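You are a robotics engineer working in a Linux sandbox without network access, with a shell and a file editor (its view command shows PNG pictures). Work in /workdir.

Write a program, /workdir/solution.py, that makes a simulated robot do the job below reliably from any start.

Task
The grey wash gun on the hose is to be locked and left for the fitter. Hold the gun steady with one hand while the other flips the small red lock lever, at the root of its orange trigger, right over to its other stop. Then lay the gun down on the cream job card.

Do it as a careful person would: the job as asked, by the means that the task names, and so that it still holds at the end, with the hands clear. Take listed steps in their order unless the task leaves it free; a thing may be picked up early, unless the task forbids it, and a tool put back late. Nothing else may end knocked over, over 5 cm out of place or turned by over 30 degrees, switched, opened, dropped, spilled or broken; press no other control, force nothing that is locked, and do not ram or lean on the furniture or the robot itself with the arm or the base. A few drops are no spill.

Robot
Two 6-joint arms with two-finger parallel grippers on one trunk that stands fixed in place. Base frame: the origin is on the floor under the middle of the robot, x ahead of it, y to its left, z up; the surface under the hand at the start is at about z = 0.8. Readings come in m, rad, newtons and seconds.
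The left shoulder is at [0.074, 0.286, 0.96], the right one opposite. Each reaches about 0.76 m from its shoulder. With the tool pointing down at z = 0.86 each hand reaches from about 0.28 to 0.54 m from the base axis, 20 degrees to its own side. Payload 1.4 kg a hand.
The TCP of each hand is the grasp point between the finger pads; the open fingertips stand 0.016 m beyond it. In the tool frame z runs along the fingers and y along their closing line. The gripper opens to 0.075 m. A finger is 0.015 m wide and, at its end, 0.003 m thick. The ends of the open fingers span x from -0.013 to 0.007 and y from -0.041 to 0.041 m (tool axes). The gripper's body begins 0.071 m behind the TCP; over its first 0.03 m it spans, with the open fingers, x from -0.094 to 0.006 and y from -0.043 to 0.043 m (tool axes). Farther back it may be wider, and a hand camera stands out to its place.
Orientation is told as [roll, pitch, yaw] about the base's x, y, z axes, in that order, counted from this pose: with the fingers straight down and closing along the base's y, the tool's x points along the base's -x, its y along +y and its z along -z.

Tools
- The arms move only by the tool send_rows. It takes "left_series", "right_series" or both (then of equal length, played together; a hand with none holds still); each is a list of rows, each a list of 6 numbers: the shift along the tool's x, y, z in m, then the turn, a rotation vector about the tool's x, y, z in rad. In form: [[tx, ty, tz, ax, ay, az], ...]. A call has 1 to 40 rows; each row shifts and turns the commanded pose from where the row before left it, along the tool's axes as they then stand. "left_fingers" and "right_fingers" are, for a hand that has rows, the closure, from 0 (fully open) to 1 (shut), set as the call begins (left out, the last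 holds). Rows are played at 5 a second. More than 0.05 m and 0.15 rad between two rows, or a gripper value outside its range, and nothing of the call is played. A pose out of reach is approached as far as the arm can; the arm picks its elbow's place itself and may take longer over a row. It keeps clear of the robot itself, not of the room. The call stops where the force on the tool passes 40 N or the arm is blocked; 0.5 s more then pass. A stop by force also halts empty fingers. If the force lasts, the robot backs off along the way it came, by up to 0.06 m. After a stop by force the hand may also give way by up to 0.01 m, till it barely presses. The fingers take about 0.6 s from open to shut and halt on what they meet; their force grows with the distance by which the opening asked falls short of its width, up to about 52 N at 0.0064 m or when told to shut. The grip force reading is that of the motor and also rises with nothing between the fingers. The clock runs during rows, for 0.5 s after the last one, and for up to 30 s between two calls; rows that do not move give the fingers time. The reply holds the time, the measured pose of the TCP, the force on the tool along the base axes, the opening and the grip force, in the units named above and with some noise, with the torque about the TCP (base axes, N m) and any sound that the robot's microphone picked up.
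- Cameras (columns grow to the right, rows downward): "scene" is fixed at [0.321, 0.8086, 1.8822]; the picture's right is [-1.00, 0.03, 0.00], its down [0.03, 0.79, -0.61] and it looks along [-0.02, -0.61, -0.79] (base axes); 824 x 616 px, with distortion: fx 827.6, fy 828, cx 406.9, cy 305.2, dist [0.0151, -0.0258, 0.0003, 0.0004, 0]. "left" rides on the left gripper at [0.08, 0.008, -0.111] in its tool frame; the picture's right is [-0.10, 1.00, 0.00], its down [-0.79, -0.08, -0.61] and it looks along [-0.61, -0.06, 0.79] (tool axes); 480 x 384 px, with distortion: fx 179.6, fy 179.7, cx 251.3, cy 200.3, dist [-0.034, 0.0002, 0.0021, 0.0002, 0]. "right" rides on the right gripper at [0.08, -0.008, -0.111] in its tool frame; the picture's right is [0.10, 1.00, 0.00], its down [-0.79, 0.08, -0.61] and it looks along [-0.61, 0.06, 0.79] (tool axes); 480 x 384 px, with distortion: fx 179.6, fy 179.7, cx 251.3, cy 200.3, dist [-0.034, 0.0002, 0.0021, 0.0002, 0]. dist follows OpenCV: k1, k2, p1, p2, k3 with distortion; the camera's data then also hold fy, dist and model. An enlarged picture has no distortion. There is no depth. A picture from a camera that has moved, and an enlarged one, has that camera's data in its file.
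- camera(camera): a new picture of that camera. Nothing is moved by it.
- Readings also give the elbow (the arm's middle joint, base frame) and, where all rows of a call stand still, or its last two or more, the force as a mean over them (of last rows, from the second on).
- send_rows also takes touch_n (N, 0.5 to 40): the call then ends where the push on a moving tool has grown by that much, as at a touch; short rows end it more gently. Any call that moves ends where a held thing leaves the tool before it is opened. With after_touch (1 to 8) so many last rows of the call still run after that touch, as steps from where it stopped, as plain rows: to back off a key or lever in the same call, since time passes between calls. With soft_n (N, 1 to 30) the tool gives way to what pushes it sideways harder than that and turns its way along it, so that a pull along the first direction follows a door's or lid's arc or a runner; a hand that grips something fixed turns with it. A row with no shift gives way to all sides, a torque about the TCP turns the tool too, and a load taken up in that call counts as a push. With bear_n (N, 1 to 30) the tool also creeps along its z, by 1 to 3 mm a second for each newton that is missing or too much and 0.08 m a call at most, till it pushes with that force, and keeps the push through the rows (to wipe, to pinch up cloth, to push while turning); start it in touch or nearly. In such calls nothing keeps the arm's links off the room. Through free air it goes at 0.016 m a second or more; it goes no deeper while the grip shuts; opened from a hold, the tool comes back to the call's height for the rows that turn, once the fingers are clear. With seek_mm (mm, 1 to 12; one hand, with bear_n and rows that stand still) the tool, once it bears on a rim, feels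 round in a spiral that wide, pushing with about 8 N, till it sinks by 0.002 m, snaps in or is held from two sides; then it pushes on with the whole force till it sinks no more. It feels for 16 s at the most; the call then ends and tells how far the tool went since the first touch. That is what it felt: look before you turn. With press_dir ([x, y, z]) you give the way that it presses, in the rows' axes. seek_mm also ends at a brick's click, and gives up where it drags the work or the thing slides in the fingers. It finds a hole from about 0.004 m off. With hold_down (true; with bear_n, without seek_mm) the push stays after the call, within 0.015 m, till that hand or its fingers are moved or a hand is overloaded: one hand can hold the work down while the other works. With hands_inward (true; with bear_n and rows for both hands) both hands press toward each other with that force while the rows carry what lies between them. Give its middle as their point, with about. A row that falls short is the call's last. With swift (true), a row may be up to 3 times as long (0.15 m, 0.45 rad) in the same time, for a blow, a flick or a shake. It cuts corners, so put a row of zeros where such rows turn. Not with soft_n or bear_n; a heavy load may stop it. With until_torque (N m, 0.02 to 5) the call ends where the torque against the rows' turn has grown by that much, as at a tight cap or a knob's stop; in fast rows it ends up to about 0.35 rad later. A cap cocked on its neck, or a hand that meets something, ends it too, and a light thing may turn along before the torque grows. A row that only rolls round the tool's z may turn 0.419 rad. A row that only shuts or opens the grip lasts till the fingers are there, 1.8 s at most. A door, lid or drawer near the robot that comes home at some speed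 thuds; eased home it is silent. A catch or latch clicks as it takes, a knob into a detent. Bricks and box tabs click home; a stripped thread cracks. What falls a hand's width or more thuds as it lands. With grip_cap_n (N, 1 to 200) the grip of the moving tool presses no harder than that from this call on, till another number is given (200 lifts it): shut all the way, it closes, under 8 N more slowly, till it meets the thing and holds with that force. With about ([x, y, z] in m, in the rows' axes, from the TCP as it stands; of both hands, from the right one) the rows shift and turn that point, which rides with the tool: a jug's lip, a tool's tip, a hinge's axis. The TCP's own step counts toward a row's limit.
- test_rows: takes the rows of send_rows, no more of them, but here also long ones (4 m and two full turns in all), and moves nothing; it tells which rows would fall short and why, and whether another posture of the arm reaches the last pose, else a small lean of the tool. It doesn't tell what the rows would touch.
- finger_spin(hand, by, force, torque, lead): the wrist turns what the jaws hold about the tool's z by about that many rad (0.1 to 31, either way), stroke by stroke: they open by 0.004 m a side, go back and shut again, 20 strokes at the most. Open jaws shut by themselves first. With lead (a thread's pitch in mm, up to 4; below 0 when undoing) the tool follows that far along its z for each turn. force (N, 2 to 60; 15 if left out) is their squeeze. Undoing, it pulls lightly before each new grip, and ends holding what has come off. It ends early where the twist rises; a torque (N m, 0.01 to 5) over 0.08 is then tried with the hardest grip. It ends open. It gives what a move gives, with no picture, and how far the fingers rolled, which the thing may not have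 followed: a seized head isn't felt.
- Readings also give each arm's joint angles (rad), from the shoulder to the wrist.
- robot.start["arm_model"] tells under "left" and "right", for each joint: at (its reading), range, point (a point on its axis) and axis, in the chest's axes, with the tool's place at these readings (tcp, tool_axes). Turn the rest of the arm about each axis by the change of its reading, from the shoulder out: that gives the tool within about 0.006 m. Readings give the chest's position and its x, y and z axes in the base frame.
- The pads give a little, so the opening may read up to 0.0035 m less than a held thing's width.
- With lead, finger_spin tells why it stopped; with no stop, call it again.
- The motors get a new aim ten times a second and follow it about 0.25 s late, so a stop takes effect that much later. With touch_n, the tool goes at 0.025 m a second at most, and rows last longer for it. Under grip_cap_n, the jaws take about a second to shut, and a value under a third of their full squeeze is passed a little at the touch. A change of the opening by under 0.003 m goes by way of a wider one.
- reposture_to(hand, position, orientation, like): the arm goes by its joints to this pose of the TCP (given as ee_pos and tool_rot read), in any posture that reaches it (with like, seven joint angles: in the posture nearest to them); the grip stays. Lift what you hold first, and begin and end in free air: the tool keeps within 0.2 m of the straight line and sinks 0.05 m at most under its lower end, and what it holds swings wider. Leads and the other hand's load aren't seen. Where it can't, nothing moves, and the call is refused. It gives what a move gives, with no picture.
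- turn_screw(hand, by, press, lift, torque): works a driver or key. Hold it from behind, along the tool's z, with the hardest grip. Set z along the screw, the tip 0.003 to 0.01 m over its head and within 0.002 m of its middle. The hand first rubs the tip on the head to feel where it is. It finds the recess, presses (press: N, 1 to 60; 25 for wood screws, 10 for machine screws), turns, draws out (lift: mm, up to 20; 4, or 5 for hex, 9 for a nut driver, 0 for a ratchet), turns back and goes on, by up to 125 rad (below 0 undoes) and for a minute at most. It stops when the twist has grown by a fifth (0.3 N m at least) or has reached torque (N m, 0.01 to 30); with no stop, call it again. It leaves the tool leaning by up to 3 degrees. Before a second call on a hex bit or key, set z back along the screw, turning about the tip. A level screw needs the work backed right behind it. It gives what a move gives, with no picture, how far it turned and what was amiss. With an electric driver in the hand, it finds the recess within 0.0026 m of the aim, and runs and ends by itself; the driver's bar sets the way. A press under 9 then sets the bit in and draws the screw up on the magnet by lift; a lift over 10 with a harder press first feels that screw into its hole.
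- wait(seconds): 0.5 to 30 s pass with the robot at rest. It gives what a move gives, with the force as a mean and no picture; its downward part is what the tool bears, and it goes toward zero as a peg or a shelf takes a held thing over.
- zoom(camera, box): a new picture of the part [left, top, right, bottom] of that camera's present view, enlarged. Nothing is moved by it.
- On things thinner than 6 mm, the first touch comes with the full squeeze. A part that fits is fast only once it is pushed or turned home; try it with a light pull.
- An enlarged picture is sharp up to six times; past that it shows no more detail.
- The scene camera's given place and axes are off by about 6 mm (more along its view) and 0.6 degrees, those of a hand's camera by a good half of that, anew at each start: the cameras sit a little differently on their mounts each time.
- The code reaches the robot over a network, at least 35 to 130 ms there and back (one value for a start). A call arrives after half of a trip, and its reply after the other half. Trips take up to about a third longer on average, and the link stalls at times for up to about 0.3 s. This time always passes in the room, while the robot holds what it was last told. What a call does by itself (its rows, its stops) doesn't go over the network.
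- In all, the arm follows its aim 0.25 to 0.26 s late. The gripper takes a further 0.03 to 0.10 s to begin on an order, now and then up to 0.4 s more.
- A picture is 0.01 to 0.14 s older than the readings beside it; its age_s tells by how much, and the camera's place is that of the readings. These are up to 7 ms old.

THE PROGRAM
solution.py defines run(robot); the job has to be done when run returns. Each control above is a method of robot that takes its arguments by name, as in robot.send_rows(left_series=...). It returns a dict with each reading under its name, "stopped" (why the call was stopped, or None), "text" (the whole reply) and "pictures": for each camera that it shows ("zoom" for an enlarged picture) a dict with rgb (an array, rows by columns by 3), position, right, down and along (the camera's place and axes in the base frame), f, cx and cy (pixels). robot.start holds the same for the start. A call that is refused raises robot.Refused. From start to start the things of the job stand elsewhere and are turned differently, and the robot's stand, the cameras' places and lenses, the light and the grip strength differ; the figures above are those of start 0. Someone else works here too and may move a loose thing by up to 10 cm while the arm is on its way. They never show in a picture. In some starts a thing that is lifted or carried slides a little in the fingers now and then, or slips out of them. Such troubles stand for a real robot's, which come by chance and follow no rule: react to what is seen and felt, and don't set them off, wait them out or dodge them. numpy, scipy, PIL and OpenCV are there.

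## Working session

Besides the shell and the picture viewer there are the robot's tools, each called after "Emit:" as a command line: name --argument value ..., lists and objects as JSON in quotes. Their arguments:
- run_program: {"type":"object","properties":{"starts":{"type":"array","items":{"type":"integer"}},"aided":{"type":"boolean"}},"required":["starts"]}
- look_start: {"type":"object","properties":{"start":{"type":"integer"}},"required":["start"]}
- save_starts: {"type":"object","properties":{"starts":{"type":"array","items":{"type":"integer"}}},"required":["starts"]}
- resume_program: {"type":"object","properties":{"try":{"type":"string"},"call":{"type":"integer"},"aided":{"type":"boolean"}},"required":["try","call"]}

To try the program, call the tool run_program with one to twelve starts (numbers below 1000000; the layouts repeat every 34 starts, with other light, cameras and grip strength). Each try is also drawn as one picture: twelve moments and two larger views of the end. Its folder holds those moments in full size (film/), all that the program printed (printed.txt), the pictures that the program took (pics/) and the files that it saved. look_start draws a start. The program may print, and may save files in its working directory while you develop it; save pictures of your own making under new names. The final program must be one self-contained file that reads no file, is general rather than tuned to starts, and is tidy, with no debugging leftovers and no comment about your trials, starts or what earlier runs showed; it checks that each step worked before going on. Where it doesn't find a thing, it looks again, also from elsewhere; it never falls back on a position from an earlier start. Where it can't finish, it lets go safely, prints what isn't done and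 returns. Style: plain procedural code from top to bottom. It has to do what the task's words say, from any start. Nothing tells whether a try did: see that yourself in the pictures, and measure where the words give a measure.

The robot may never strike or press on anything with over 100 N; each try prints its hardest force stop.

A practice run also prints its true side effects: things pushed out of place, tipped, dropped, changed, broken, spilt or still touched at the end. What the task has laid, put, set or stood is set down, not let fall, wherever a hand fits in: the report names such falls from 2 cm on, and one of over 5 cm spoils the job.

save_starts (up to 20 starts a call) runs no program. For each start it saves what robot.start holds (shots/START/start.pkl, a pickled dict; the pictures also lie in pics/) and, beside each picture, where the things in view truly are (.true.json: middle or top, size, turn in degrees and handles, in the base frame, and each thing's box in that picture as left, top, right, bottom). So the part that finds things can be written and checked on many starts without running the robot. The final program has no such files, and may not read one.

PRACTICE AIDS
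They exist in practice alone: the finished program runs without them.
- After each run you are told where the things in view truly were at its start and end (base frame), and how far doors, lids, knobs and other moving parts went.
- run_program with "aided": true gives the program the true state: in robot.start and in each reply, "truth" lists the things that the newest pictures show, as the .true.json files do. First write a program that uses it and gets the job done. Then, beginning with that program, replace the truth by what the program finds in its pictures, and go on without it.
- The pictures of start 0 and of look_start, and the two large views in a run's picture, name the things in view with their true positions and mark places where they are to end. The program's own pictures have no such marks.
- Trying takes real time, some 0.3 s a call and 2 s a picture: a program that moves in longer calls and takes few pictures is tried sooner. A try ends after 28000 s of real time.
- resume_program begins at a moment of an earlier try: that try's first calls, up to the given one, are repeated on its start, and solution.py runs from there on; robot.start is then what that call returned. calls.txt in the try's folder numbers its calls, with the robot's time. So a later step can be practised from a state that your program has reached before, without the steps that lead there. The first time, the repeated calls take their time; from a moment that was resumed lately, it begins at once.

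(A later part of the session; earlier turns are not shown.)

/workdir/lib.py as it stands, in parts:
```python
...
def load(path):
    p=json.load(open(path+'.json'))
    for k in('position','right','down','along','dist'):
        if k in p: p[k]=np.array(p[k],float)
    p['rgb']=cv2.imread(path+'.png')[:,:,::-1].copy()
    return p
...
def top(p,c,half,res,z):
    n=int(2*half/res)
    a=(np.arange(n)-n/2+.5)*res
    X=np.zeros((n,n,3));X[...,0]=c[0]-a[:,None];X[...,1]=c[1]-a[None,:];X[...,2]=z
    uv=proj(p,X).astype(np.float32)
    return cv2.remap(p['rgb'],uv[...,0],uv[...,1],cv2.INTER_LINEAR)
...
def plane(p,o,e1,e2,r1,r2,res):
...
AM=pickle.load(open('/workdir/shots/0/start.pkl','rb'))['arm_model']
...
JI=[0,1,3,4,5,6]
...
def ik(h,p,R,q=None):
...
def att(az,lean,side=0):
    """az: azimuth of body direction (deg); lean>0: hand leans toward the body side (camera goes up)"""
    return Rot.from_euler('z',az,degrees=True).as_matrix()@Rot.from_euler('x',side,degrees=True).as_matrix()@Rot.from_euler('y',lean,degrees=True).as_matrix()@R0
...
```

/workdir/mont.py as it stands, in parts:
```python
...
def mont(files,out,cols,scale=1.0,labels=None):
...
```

View /workdir/v/m1.png

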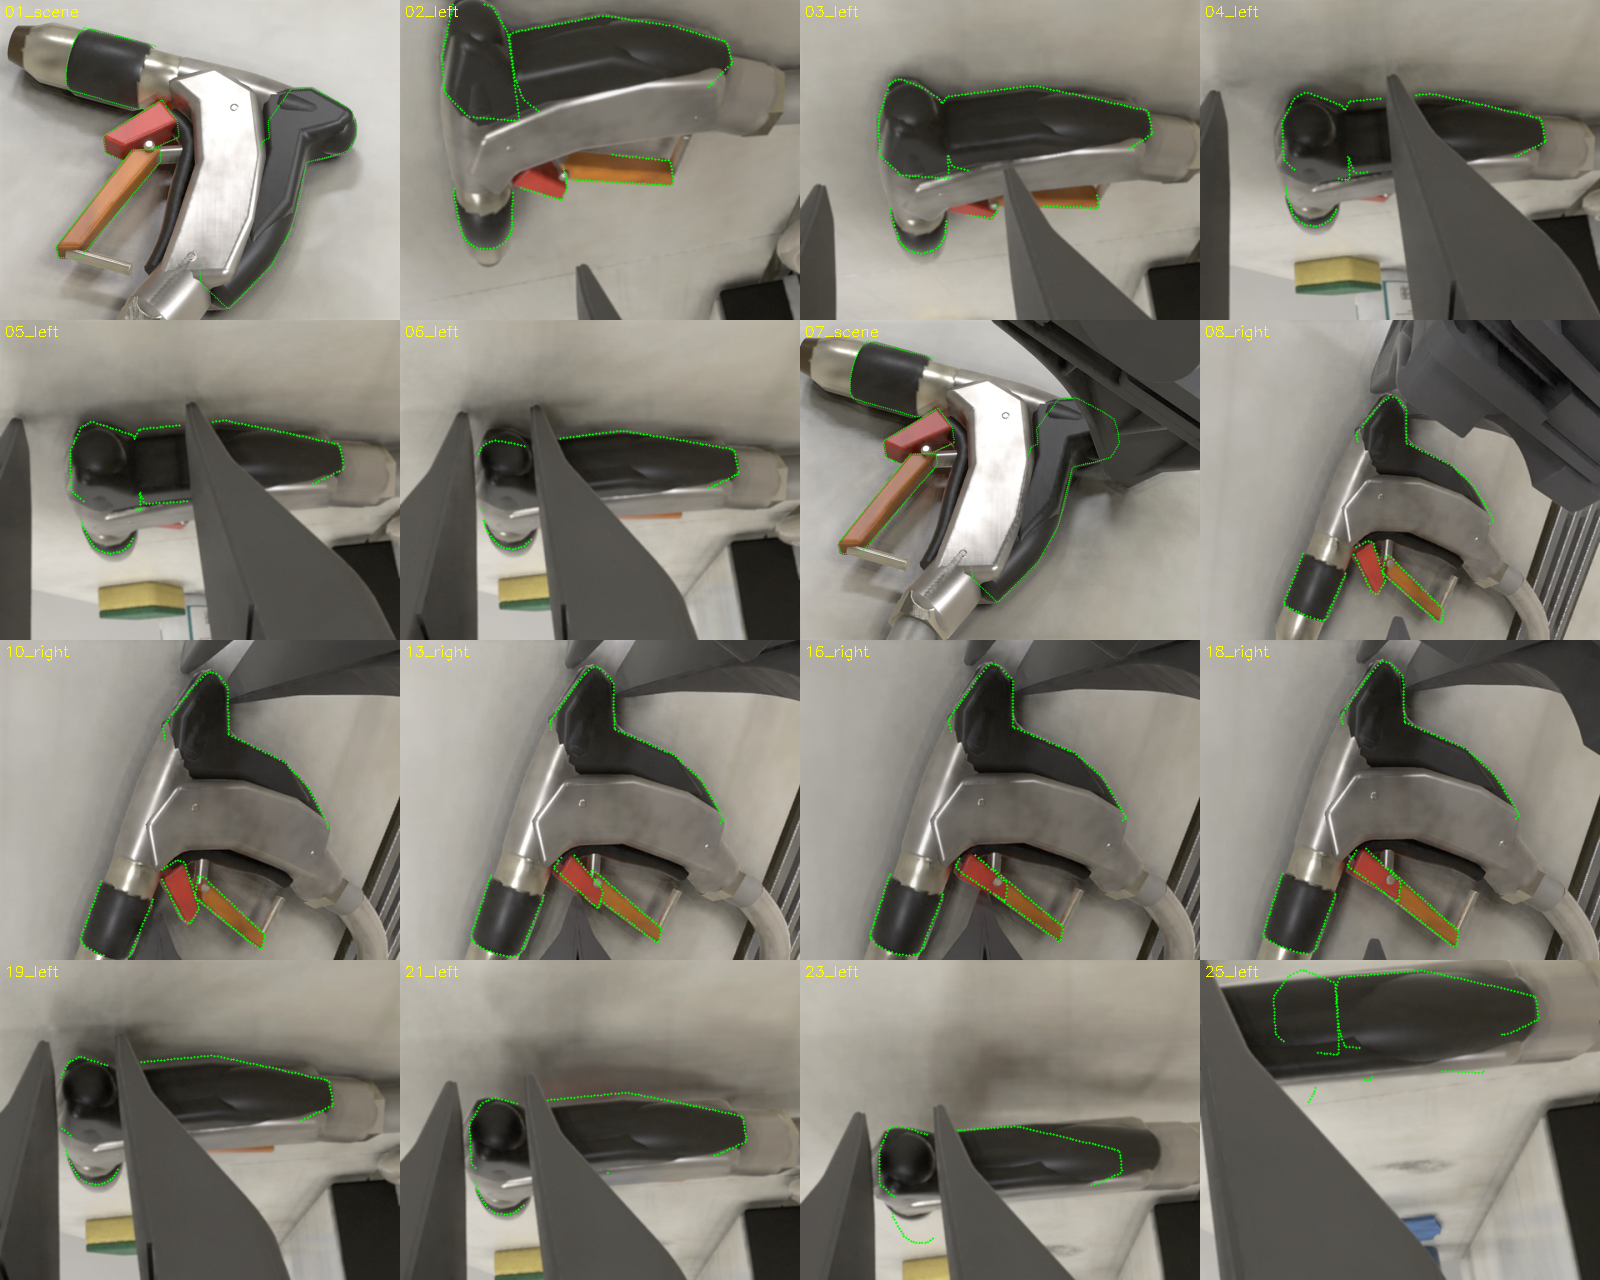

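View /workdir/runs/008_start18/film.png

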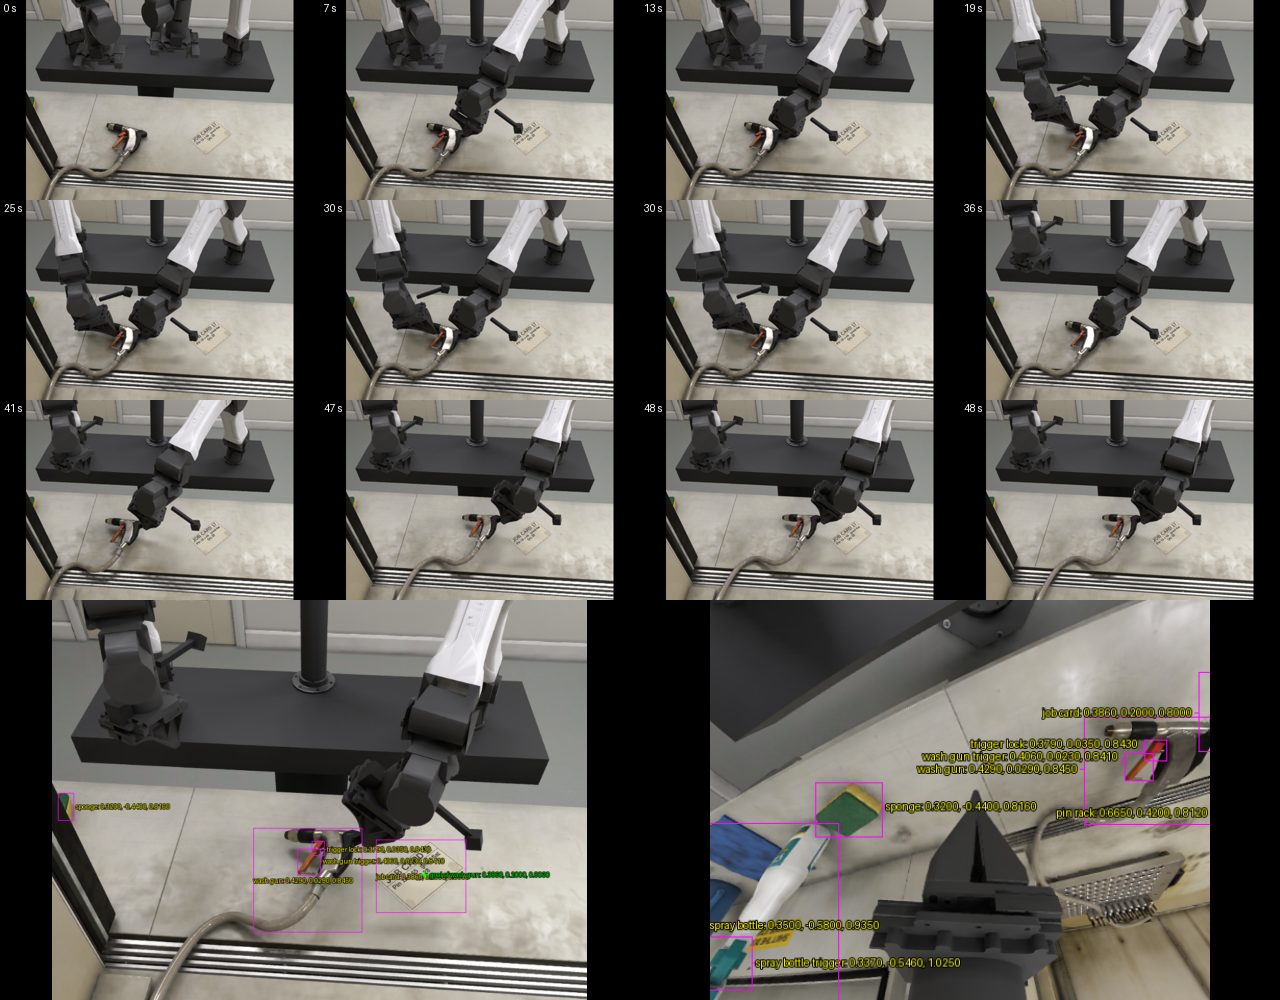

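```bash
cd /workdir && cat lib.py mont.py; ls shots/0 shots/0/pics; python3 -c "
import json
print(json.dumps(json.load(open('shots/0/pics/000_scene.true.json')))[:2500])"
```

```text
import json,cv2,numpy as np
def load(path):
    p=json.load(open(path+'.json'))
    for k in('position','right','down','along','dist'):
        if k in p: p[k]=np.array(p[k],float)
    p['rgb']=cv2.imread(path+'.png')[:,:,::-1].copy()
    return p
def proj(p,X):
    d=np.asarray(X,float)-p['position']
    z=d@p['along'];x=d@p['right']/z;y=d@p['down']/z
    if 'dist' in p:
        k1,k2,p1,p2,k3=p['dist'];r=x*x+y*y;f=1+k1*r+k2*r*r+k3*r**3
        x,y=x*f+2*p1*x*y+p2*(r+2*x*x),y*f+p1*(r+2*y*y)+2*p2*x*y
    return np.stack([p['cx']+p['f']*x,p['cy']+p.get('fy',p['f'])*y],-1)
def top(p,c,half,res,z):
    n=int(2*half/res)
    a=(np.arange(n)-n/2+.5)*res
    X=np.zeros((n,n,3));X[...,0]=c[0]-a[:,None];X[...,1]=c[1]-a[None,:];X[...,2]=z
    uv=proj(p,X).astype(np.float32)
    return cv2.remap(p['rgb'],uv[...,0],uv[...,1],cv2.INTER_LINEAR)
def grid(im,c,half,res,step=0.01):
    im=np.ascontiguousarray(im[:,:,::-1]);n=im.shape[0]
    for x in np.arange(np.ceil((c[0]-half)/step),(c[0]+half)/step)*step:
        r=int((c[0]-x)/res+n/2);cv2.line(im,(0,r),(n,r),(0,160,0),1);cv2.putText(im,f'{x:.2f}',(0,r),0,0.4,(0,255,255))
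    for y in np.arange(np.ceil((c[1]-half)/step),(c[1]+half)/step)*step:
        r=int((c[1]-y)/res+n/2);cv2.line(im,(r,0),(r,n),(0,160,0),1);cv2.putText(im,f'{y:.2f}',(r,10),0,0.35,(0,255,255))
    return im
from scipy.spatial.transform import Rotation as Rot
R0=np.diag([-1.,1,-1])
def rpy(a): return Rot.from_euler('xyz',a).as_matrix()@R0
def plane(p,o,e1,e2,r1,r2,res):
    a=np.arange(r1[0],r1[1],res);b=np.arange(r2[0],r2[1],res)
    X=o+a[None,:,None]*e1+b[:,None,None]*e2
    uv=proj(p,X).astype(np.float32)
    im=np.ascontiguousarray(cv2.remap(p['rgb'],uv[...,0],uv[...,1],cv2.INTER_LINEAR)[:,:,::-1])
    im=(255*(im/255.)**0.6).astype(np.uint8)
    for x in np.arange(np.ceil(r1[0]*100),r1[1]*100):
        c=int((x/100-r1[0])/res);cv2.line(im,(c,0),(c,9999),(0,160,0),1);cv2.putText(im,f'{x*10:.0f}',(c,10),0,0.4,(0,255,255))
    for x in np.arange(np.ceil(r2[0]*100),r2[1]*100):
        c=int((x/100-r2[0])/res);cv2.line(im,(0,c),(9999,c),(0,160,0),1);cv2.putText(im,f'{x*10:.0f}',(0,c),0,0.4,(0,255,255))
    return im
import pickle
AM=pickle.load(open('/workdir/shots/0/start.pkl','rb'))['arm_model']
CH=np.array([0,0,0.96])
JI=[0,1,3,4,5,6]
def fk(h,q):
    m=AM[h];R=np.eye(3);t=np.zeros(3);pts=[];axs=[]
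    for k,j in enumerate(JI):
        a=np.array(m['axis'][j]);a/=np.linalg.norm(a);p=np.array(m['point'][j])
        pts.append(R@p+t+CH);axs.append(R@a)
        Q=Rot.from_rotvec(a*(q[k]-m['at'][j])).as_matrix()
        t=t+R@(p-Q@p);R=R@Q
    return R@np.array(m['tcp'])+t+CH,R@np.array(m['tool_axes']).T,np.array(pts),np.array(axs)
def ik(h,p,R,q=None):
    m=AM[h]
    if q is None: q=np.array(m['at'])[JI]
    q=q.copy();lim=np.array(m['range'])[JI]
    for i in range(60):
        p0,Q,pts,axs=fk(h,q)
        e=np.r_[p-p0,0.2*Rot.from_matrix(R@Q.T).as_rotvec()]
        if np.linalg.norm(e)<1e-5:break
        J=np.vstack([np.cross(axs,p0-pts).T,0.2*axs.T])
        dq=np.linalg.solve(J.T@J+1e-4*np.eye(6),J.T@e)
        dq*=min(1,0.4/np.abs(dq).max())
        q=np.clip(q+dq,lim[:,0],lim[:,1])
    return q,np.linalg.norm(e),np.minimum(q-lim[:,0],lim[:,1]-q)
def att(az,lean,side=0):
    """az: azimuth of body direction (deg); lean>0: hand leans toward the body side (camera goes up)"""
    return Rot.from_euler('z',az,degrees=True).as_matrix()@Rot.from_euler('x',side,degrees=True).as_matrix()@Rot.from_euler('y',lean,degrees=True).as_matrix()@R0
def ray(p,uv):
    x=(uv[0]-p['cx'])/p['f'];y=(uv[1]-p['cy'])/p.get('fy',p['f'])
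    return p['along']+x*p['right']+y*p['down']
def hit(p,uv,ax,val):
    d=ray(p,uv);return p['position']+d*(val-p['position'][ax])/d[ax]
import sys,cv2,numpy as np
def mont(files,out,cols,scale=1.0,labels=None):
    ims=[]
    for i,f in enumerate(files):
        im=cv2.imread(f) if isinstance(f,str) else f
        im=cv2.resize(im,None,fx=scale,fy=scale,interpolation=cv2.INTER_AREA if scale<1 else cv2.INTER_CUBIC)
        if labels: cv2.putText(im,str(labels[i]),(4,16),cv2.FONT_HERSHEY_SIMPLEX,0.5,(0,255,255),1)
        ims.append(im)
    h=max(i.shape[0] for i in ims);w=max(i.shape[1] for i in ims)
    rows=(len(ims)+cols-1)//cols
    M=np.zeros((rows*h,cols*w,3),np.uint8)
    for k,im in enumerate(ims):
        r,c=divmod(k,cols);M[r*h:r*h+im.shape[0],c*w:c*w+im.shape[1]]=im
    cv2.imwrite(out,M)
if __name__=='__main__':
    mont(sys.argv[4:],sys.argv[1],int(sys.argv[2]),float(sys.argv[3]),[f[-30:] for f in sys.argv[4:]])
shots/0:
pics
start.pkl

shots/0/pics:
000_left.json
000_left.png
000_left.true.json
000_right.json
000_right.png
000_right.true.json
000_scene.json
000_scene.png
000_scene.true.json
{"time_s": 0.0, "things": [{"name": "wash gun", "centre": [0.459, -0.178, 0.811], "size": [0.024, 0.168, 0.191], "yaw": -120.0, "tilt": 90, "foot_top_z": [0.798, 0.825], "box": [270, 203, 373, 270]}, {"name": "trigger lock", "centre": [0.405, -0.178, 0.812], "handles": [[0.412, -0.188, 0.812]], "moves": "turns", "axis": [0.01, 0.01, 1.0], "pivot": [0.399, -0.169, 0.812], "now": 0.0, "shut_open": [0.0, 30.0], "box": [347, 227, 357, 238]}, {"name": "job card", "centre": [0.381, 0.298, 0.8], "size": [0.127, 0.076, 0.0], "yaw": -29.0, "tilt": 0, "foot_top_z": [0.8, 0.8], "box": [313, 447, 417, 529]}, {"name": "wash gun trigger", "centre": [0.436, -0.186, 0.812], "handles":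 [[0.446, -0.197, 0.812]], "moves": "turns", "axis": [0.01, 0.01, 1.0], "pivot": [0.415, -0.174, 0.812], "now": -0.0, "shut_open": [0.0, 14.0], "box": [320, 224, 347, 238]}, {"name": "sponge", "centre": [0.32, -0.54, 0.816], "corners": [[0.358, -0.578, 0.803], [0.34, -0.49, 0.803], [0.281, -0.502, 0.803], [0.3, -0.59, 0.829]], "top_z": 0.832, "box": [376, 76, 417, 119]}]}
```

```bash
cd /workdir && cat > t.py <<'E'
from lib import *
from mont import mont
ims=[];lab=[]
for s in range(34):
    p=load(f'shots/{s}/pics/000_scene')
    T={t['name']:t for t in json.load(open(f'shots/{s}/pics/000_scene.true.json'))['things']}
    c=T.get('job card')
    if c is None: print(s,'no card');continue
    ims.append(top(p,c['centre'],0.13,0.001,0.8)[:,:,::-1].copy());lab.append(f"{s} {c['centre'][0]},{c['centre'][1]}")
mont(ims,'v/m1.png',7,0.88,lab)
E
python3 t.py
```

```text
(no output)
```

View /workdir/v/m1.png

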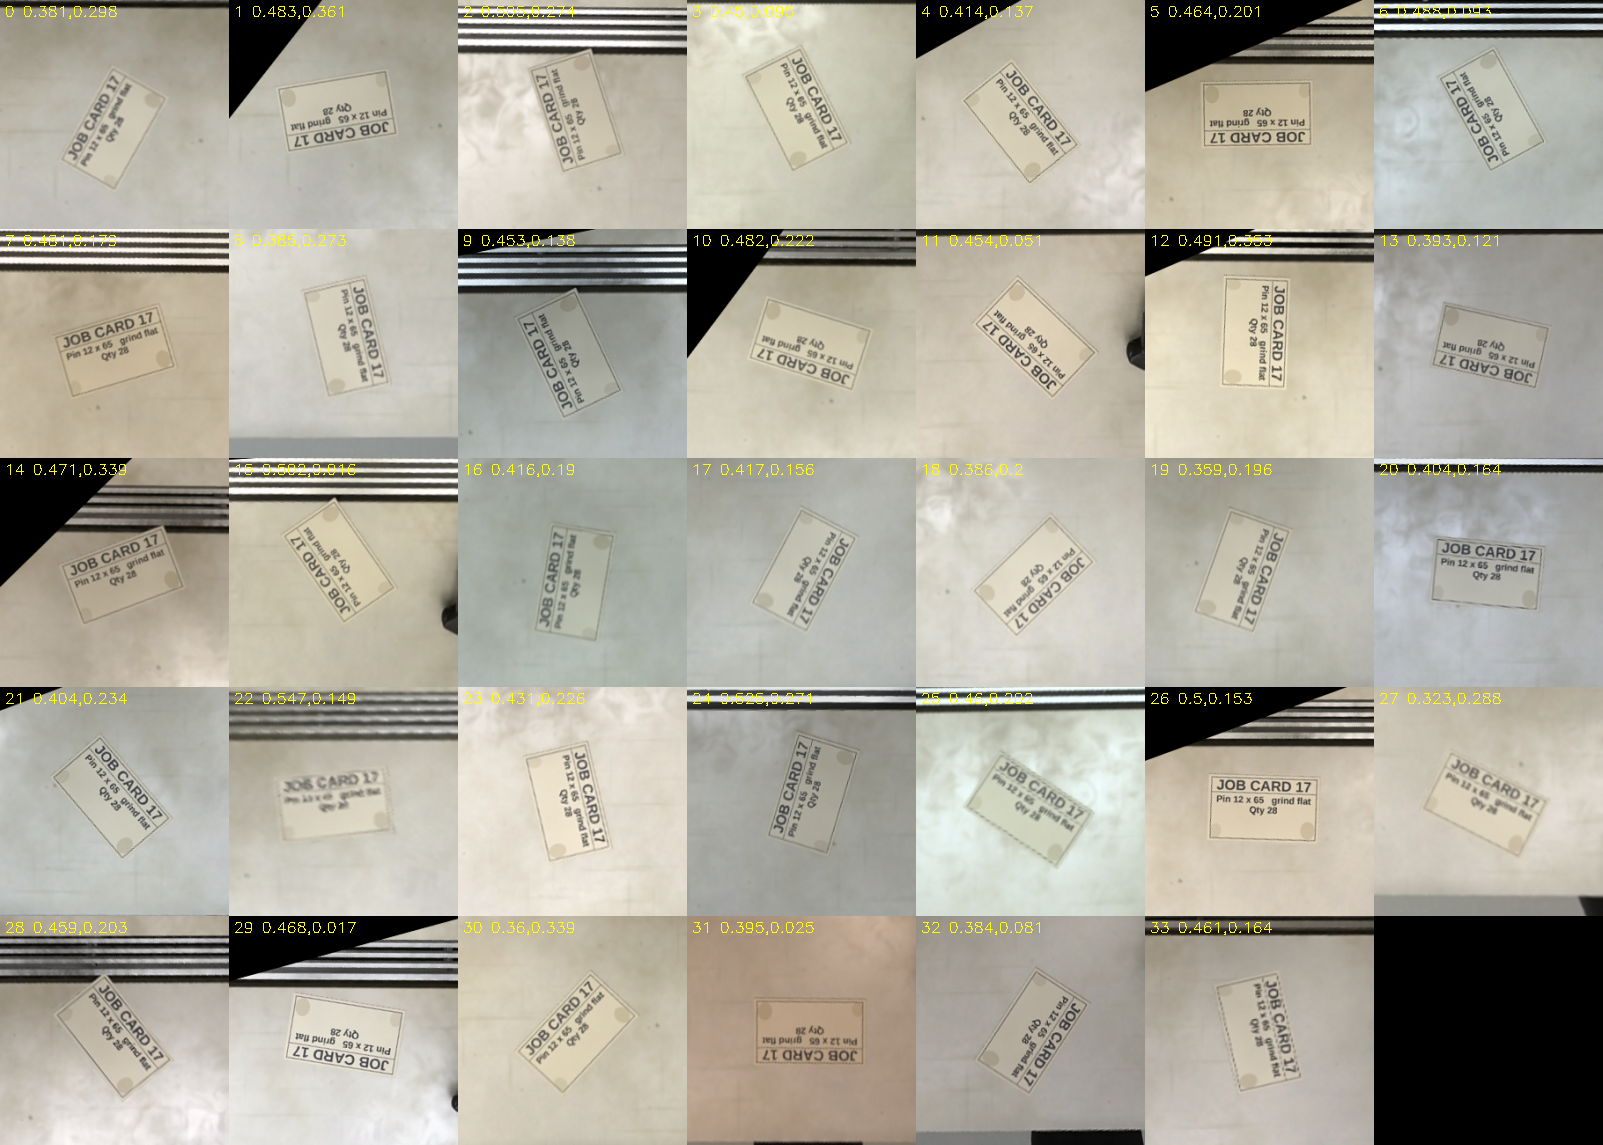

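```bash
cd /workdir && cat > t.py <<'E'
from lib import *
print(np.array(AM['left']['range'])[JI])
TIP=np.array([0,0,0.015])
def ok(h,tip,R):
    q,e,m=ik(h,tip-R@TIP,R)
    return e<1e-3 and m.min()>0.04
for head in(-8,):
  print('heading',head,'feasible leans at tip z .806 and .85')
  for x in(0.26,0.32,0.38,0.42,0.46,0.5,0.55,0.6):
    row=[]
    for y in(-0.2,-0.15,-0.1,-0.05,0.05,0.15,0.3,0.4,0.48):
        L=[l for l in range(-50,25,5) if ok('left',np.array([x,y,0.806]),att(head,l)) and ok('left',np.array([x,y,0.85]),att(head,l))]
        row.append(f'{L[0]:4d}..{L[-1]:3d}' if L else '    --   ')
    print(x,' | '.join(row))
E
time python3 t.py
```

```text
[[-2.58309  3.01942]
 [-1.53589  2.05949]
 [ 0.03491  3.05433]
 [-1.53589  1.53589]
 [ 0.03491  3.10669]
 [-2.05949  2.05949]]
heading -8 feasible leans at tip z .806 and .85
0.26  -50..-25 |  -50.. -5 |  -50.. 10 |  -50.. 20 |  -50.. 20 |  -50.. 20 |  -35.. 20 |  -50.. 20 |  -50.. 20
0.32  -50..-30 |  -50..-15 |  -50..  0 |  -50.. 10 |  -50.. 20 |  -50.. 20 |  -45.. 20 |  -50.. 20 |  -50.. 20
0.38  -50..-40 |  -50..-25 |  -50..-10 |  -50..  0 |  -50.. 10 |  -50.. 20 |  -50.. 20 |  -50.. 20 |  -50.. 20
0.42  -50..-45 |  -50..-30 |  -50..-20 |  -50..-10 |  -50..  5 |  -50.. 10 |  -50.. 15 |  -50.. 15 |  -50.. 10
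0.46  -50..-50 |  -50..-35 |  -50..-25 |  -50..-15 |  -50.. -5 |  -50..  5 |  -50.. 10 |  -50.. 10 |  -50..  5
0.5     --    |  -50..-45 |  -50..-35 |  -50..-25 |  -50..-10 |  -50..  0 |  -50..  5 |  -50..  0 |  -50.. -5
0.55     --    |  -50..-50 |  -50..-40 |  -50..-35 |  -50..-20 |  -50..-10 |  -50.. -5 |  -50..-10 |  -50..-15
0.6     --    |     --    |  -50..-50 |  -50..-45 |  -50..-30 |  -50..-20 |  -50..-20 |  -50..-20 |  -50..-25
real	0m37.510s
user	0m37.023s
sys	0m0.095s
```

```bash
cd /workdir && ls runs/008_start18/pics | head -80; ls runs; cat runs/008_start18/calls.txt | head -20
```

```text
000_left.json
000_left.png
000_right.json
000_right.png
000_scene.json
000_scene.png
001_zoom.json
001_zoom.png
002_zoom.json
002_zoom.png
003_zoom.json
003_zoom.png
005_zoom.json
005_zoom.png
008_zoom.json
008_zoom.png
010_zoom.json
010_zoom.png
012_zoom.json
012_zoom.png
015_zoom.json
015_zoom.png
016_zoom.json
016_zoom.png
018_zoom.json
018_zoom.png
021_zoom.json
021_zoom.png
023_zoom.json
023_zoom.png
025_zoom.json
025_zoom.png
027_zoom.json
027_zoom.png
030_zoom.json
030_zoom.png
032_zoom.json
032_zoom.png
034_zoom.json
034_zoom.png
036_zoom.json
036_zoom.png
039_zoom.json
039_zoom.png
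041_zoom.json
041_zoom.png
045_zoom.json
045_zoom.png
046_zoom.json
046_zoom.png
048_zoom.json
048_zoom.png
049_zoom.json
049_zoom.png
052_zoom.json
052_zoom.png
053_zoom.json
053_zoom.png
055_zoom.json
055_zoom.png
056_zoom.json
056_zoom.png
058_scene.json
058_scene.png
003_start9
004_start17
005_start17
006_start17
007_start18
007_start24
007_start7
007_start9
008_start18
1 0.1 s zoom
2 0.3 s zoom
3 0.5 s zoom
4 4.9 s send_rows
5 4.9 s zoom
6 6.9 s send_rows
7 7.0 s zoom
8 8.8 s send_rows
9 8.8 s zoom
10 10.5 s send_rows
11 10.5 s zoom
12 12.8 s send_rows
13 12.8 s zoom
14 13.4 s zoom
15 17.1 s send_rows
16 17.1 s zoom
17 19.2 s send_rows
18 19.3 s zoom
19 20.9 s send_rows
20 20.9 s zoom
```

```bash
cd /workdir && cat > t.py <<'E'
from lib import *
from mont import mont
ims=[]
for f,o in(('003',[0.4005,-0.071,0.8224]),('041',[0.4008,-0.0874,0.8055])):
    p=load(f'runs/008_start18/pics/{f}_zoom')
    ims.append(plane(p,np.array(o),np.array([1,0,0]),np.array([0,1,0]),(-0.04,0.11),(-0.07,0.08),0.0002))
mont(ims,'v/m1.png',2,1)
E
python3 t.py
```

```text
(no output)
```

View /workdir/v/m1.png

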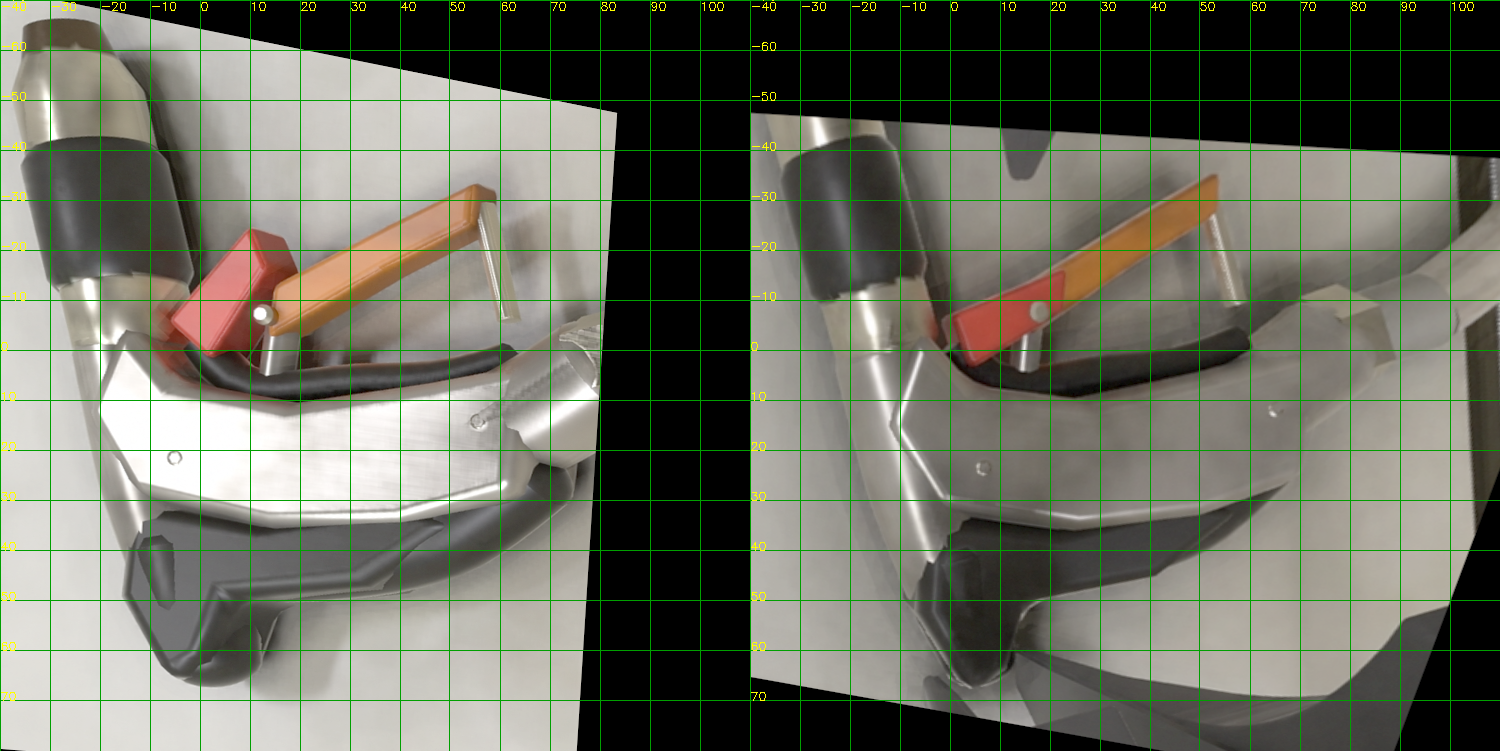

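```bash
cd /workdir && cat ba.py; cat runs/008_start18/pics/023_zoom.json; ls runs/007_start7/pics | head -40
```

```text
from lib import load,np,cv2,json,pickle
import vis
from vis import *
from mont import mont
import glob,time,os,copy
np.set_printoptions(precision=1,suppress=True,linewidth=170)
files=[]
for d,P in (('007_start18',(0.399,-0.069)),('007_start9',(0.399,-0.119)),('007_start24',(0.499,-0.119)),('007_start7',(0.449,-0.169)),('003_start9',(0.399,-0.119))):
    files+=[(f[:-4],P) for f in sorted(glob.glob(f'runs/{d}/pics/*zoom.png'))]
files+=[(f'runs/005_start17/pics/{n}_zoom',(0.449,-0.069)) for n in('002','004','009','011')]
V=[]
sg=np.array([.02,.02,.01,.05,.05,.2,1e-4])
for f,P in files:
    p=load(f);m=colours(p);m={k:v.astype(np.float32) for k,v in m.items()};x=rough_gun(p,m)
    if x is None: continue
    x[5]=0
    x,q,sd=fit(p,m,lambda x:placed(x,gun_parts(x[6])),x,sg)
    if np.mean([v[0] for v in q.values()])<0.3: print('drop',f);continue
    scene=p['rgb'].shape[1]>500
    V.append(dict(f=f,p=p,m=m,x=x,x0=np.array([*P,0.812,-0.008,0.008,0,0]),sg=np.array([.01,.01,.008,.01,.01,.01,1e-4]) if scene else np.array([.02,.02,.012,.05,.05,.03,1e-4]),scene=scene))
print(len(V))
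names=['lever','trigger','tail','back']
th=np.concatenate([np.array(HALF[k][1],float).ravel() for k in names]+[np.array(SLEEVE,float).ravel()]);th0=th.copy()
def unpack(th):
    H=dict(HALF);i=0
    for k in names:
        n=len(HALF[k][1])*3;H[k]=(HALF[k][0],th[i:i+n].reshape(-1,3));i+=n
    return H,th[i:].reshape(2,3)
for it,reach in enumerate((14,12,10,8,8,6,6,5,4,4,3,3)):
    A=np.eye(len(th))/2.0**2;b=(th-th0)/2.0**2;keep=[]
    base=gun_parts(0,*unpack(th));pert=[gun_parts(0,*unpack(th+d*0.01)) for d in np.eye(len(th))]
    tot=[]
    for v in V:
        p=v['p'];x=v['x']
        O=outline(p,placed(x,base));E=[edges(v['m'],o,reach) for o in O]
        goal=np.vstack([e[0] for e in E]);w=np.concatenate([e[1] for e in E]);n=np.vstack([o['n'] for o in O])
        def miss(x,P):
            X=np.vstack([P[o['name']][1][o['i']]*(1-o['t'][:,None])+P[o['name']][1][o['j']]*o['t'][:,None] for o in O])
            X=placed(x,{'a':(0,X)})['a'][1]
            return ((project(p,X)-goal)*n).sum(1)
        r=miss(x,base);c=reach/3
        Jx=np.array([(miss(x+d*1e-5,base)-r)/1e-5 for d in np.eye(7)]).T
        Jt=np.array([(miss(x,P)-r)/0.01 for P in pert]).T
        W=w/(1+(r/c)**2)/(3*c)**2
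        Hxx=Jx.T@(W[:,None]*Jx)+np.diag(1/v['sg']**2);Hxt=Jx.T@(W[:,None]*Jt);gx=Jx.T@(W*r)+(x-v['x0'])/v['sg']**2
        Hi=np.linalg.inv(Hxx)
        A+=Jt.T@(W[:,None]*Jt)-Hxt.T@Hi@Hxt;b+=Jt.T@(W*r)-Hxt.T@Hi@gx
        keep.append((Hi,Hxt,gx));tot.append(np.mean(w*(np.abs(r)<1.5)));v['q']=tot[-1]
    dt=-np.linalg.solve(A,b);th=th+dt
    for v,(Hi,Hxt,gx) in zip(V,keep): v['x']=v['x']-Hi@(gx+Hxt@dt)
    print(it,np.mean(tot).round(3),np.abs(dt).max().round(2))
H,SL=unpack(th)
for k in names: print(k,[tuple(float(round(a,1)) for a in r) for r in H[k][1]])
print([tuple(float(round(a,1)) for a in r) for r in SL])
pickle.dump((H,SL),open('model.pkl','wb'))
for v in V[::2]: print(v['f'][5:],'S' if v['scene'] else ' ',(v['x']-v['x0'])[:3]*1000,np.degrees(v['x'][3:6]),round(v['q'],2))
o=[cv2.resize(draw(v['p'],placed(v['x'],gun_parts(0,H,SL))),(480,384),interpolation=cv2.INTER_AREA) for v in V]
mont([o[i] for i in (1,2,4,6,8,10,13,14,18,20,22,23)],'v/m1.png',4)
{"position": [0.3713, -0.072, 0.9387], "right": [0.9763, 0.1291, 0.1732], "down": [0.0562, -0.926, 0.3732], "along": [0.2086, -0.3546, -0.9114], "f": 386.2, "cx": 181.5, "cy": 365.3, "age_s": 0.07}000_left.json
000_left.png
000_right.json
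000_right.png
000_scene.json
000_scene.png
001_zoom.json
001_zoom.png
002_zoom.json
002_zoom.png
005_zoom.json
005_zoom.png
006_zoom.json
006_zoom.png
009_zoom.json
009_zoom.png
010_zoom.json
010_zoom.png
012_zoom.json
012_zoom.png
013_zoom.json
013_zoom.png
015_zoom.json
015_zoom.png
016_zoom.json
016_zoom.png
019_zoom.json
019_zoom.png
020_zoom.json
020_zoom.png
022_zoom.json
022_zoom.png
023_zoom.json
023_zoom.png
027_zoom.json
027_zoom.png
028_zoom.json
028_zoom.png
030_zoom.json
030_zoom.png
```

```bash
cd /workdir && cat > t.py <<'E'
from lib import *
from mont import mont
ims=[];lab=[]
for s in (26,20,5,31):
    p=load(f'shots/{s}/pics/000_scene')
    T={t['name']:t for t in json.load(open(f'shots/{s}/pics/000_scene.true.json'))['things']}
    c=T.get('job card');a=np.radians(c['yaw']);print(c['yaw'])
    e1=np.array([np.cos(a),np.sin(a),0]);e2=np.array([np.sin(a),-np.cos(a),0])
    ims.append(plane(p,np.array(c['centre']),e1,e2,(-0.09,0.09),(-0.06,0.06),0.00025))
mont(ims,'v/m1.png',2,1)
E
python3 t.py
```

```text
-92.0
-95.0
91.0
89.0
```

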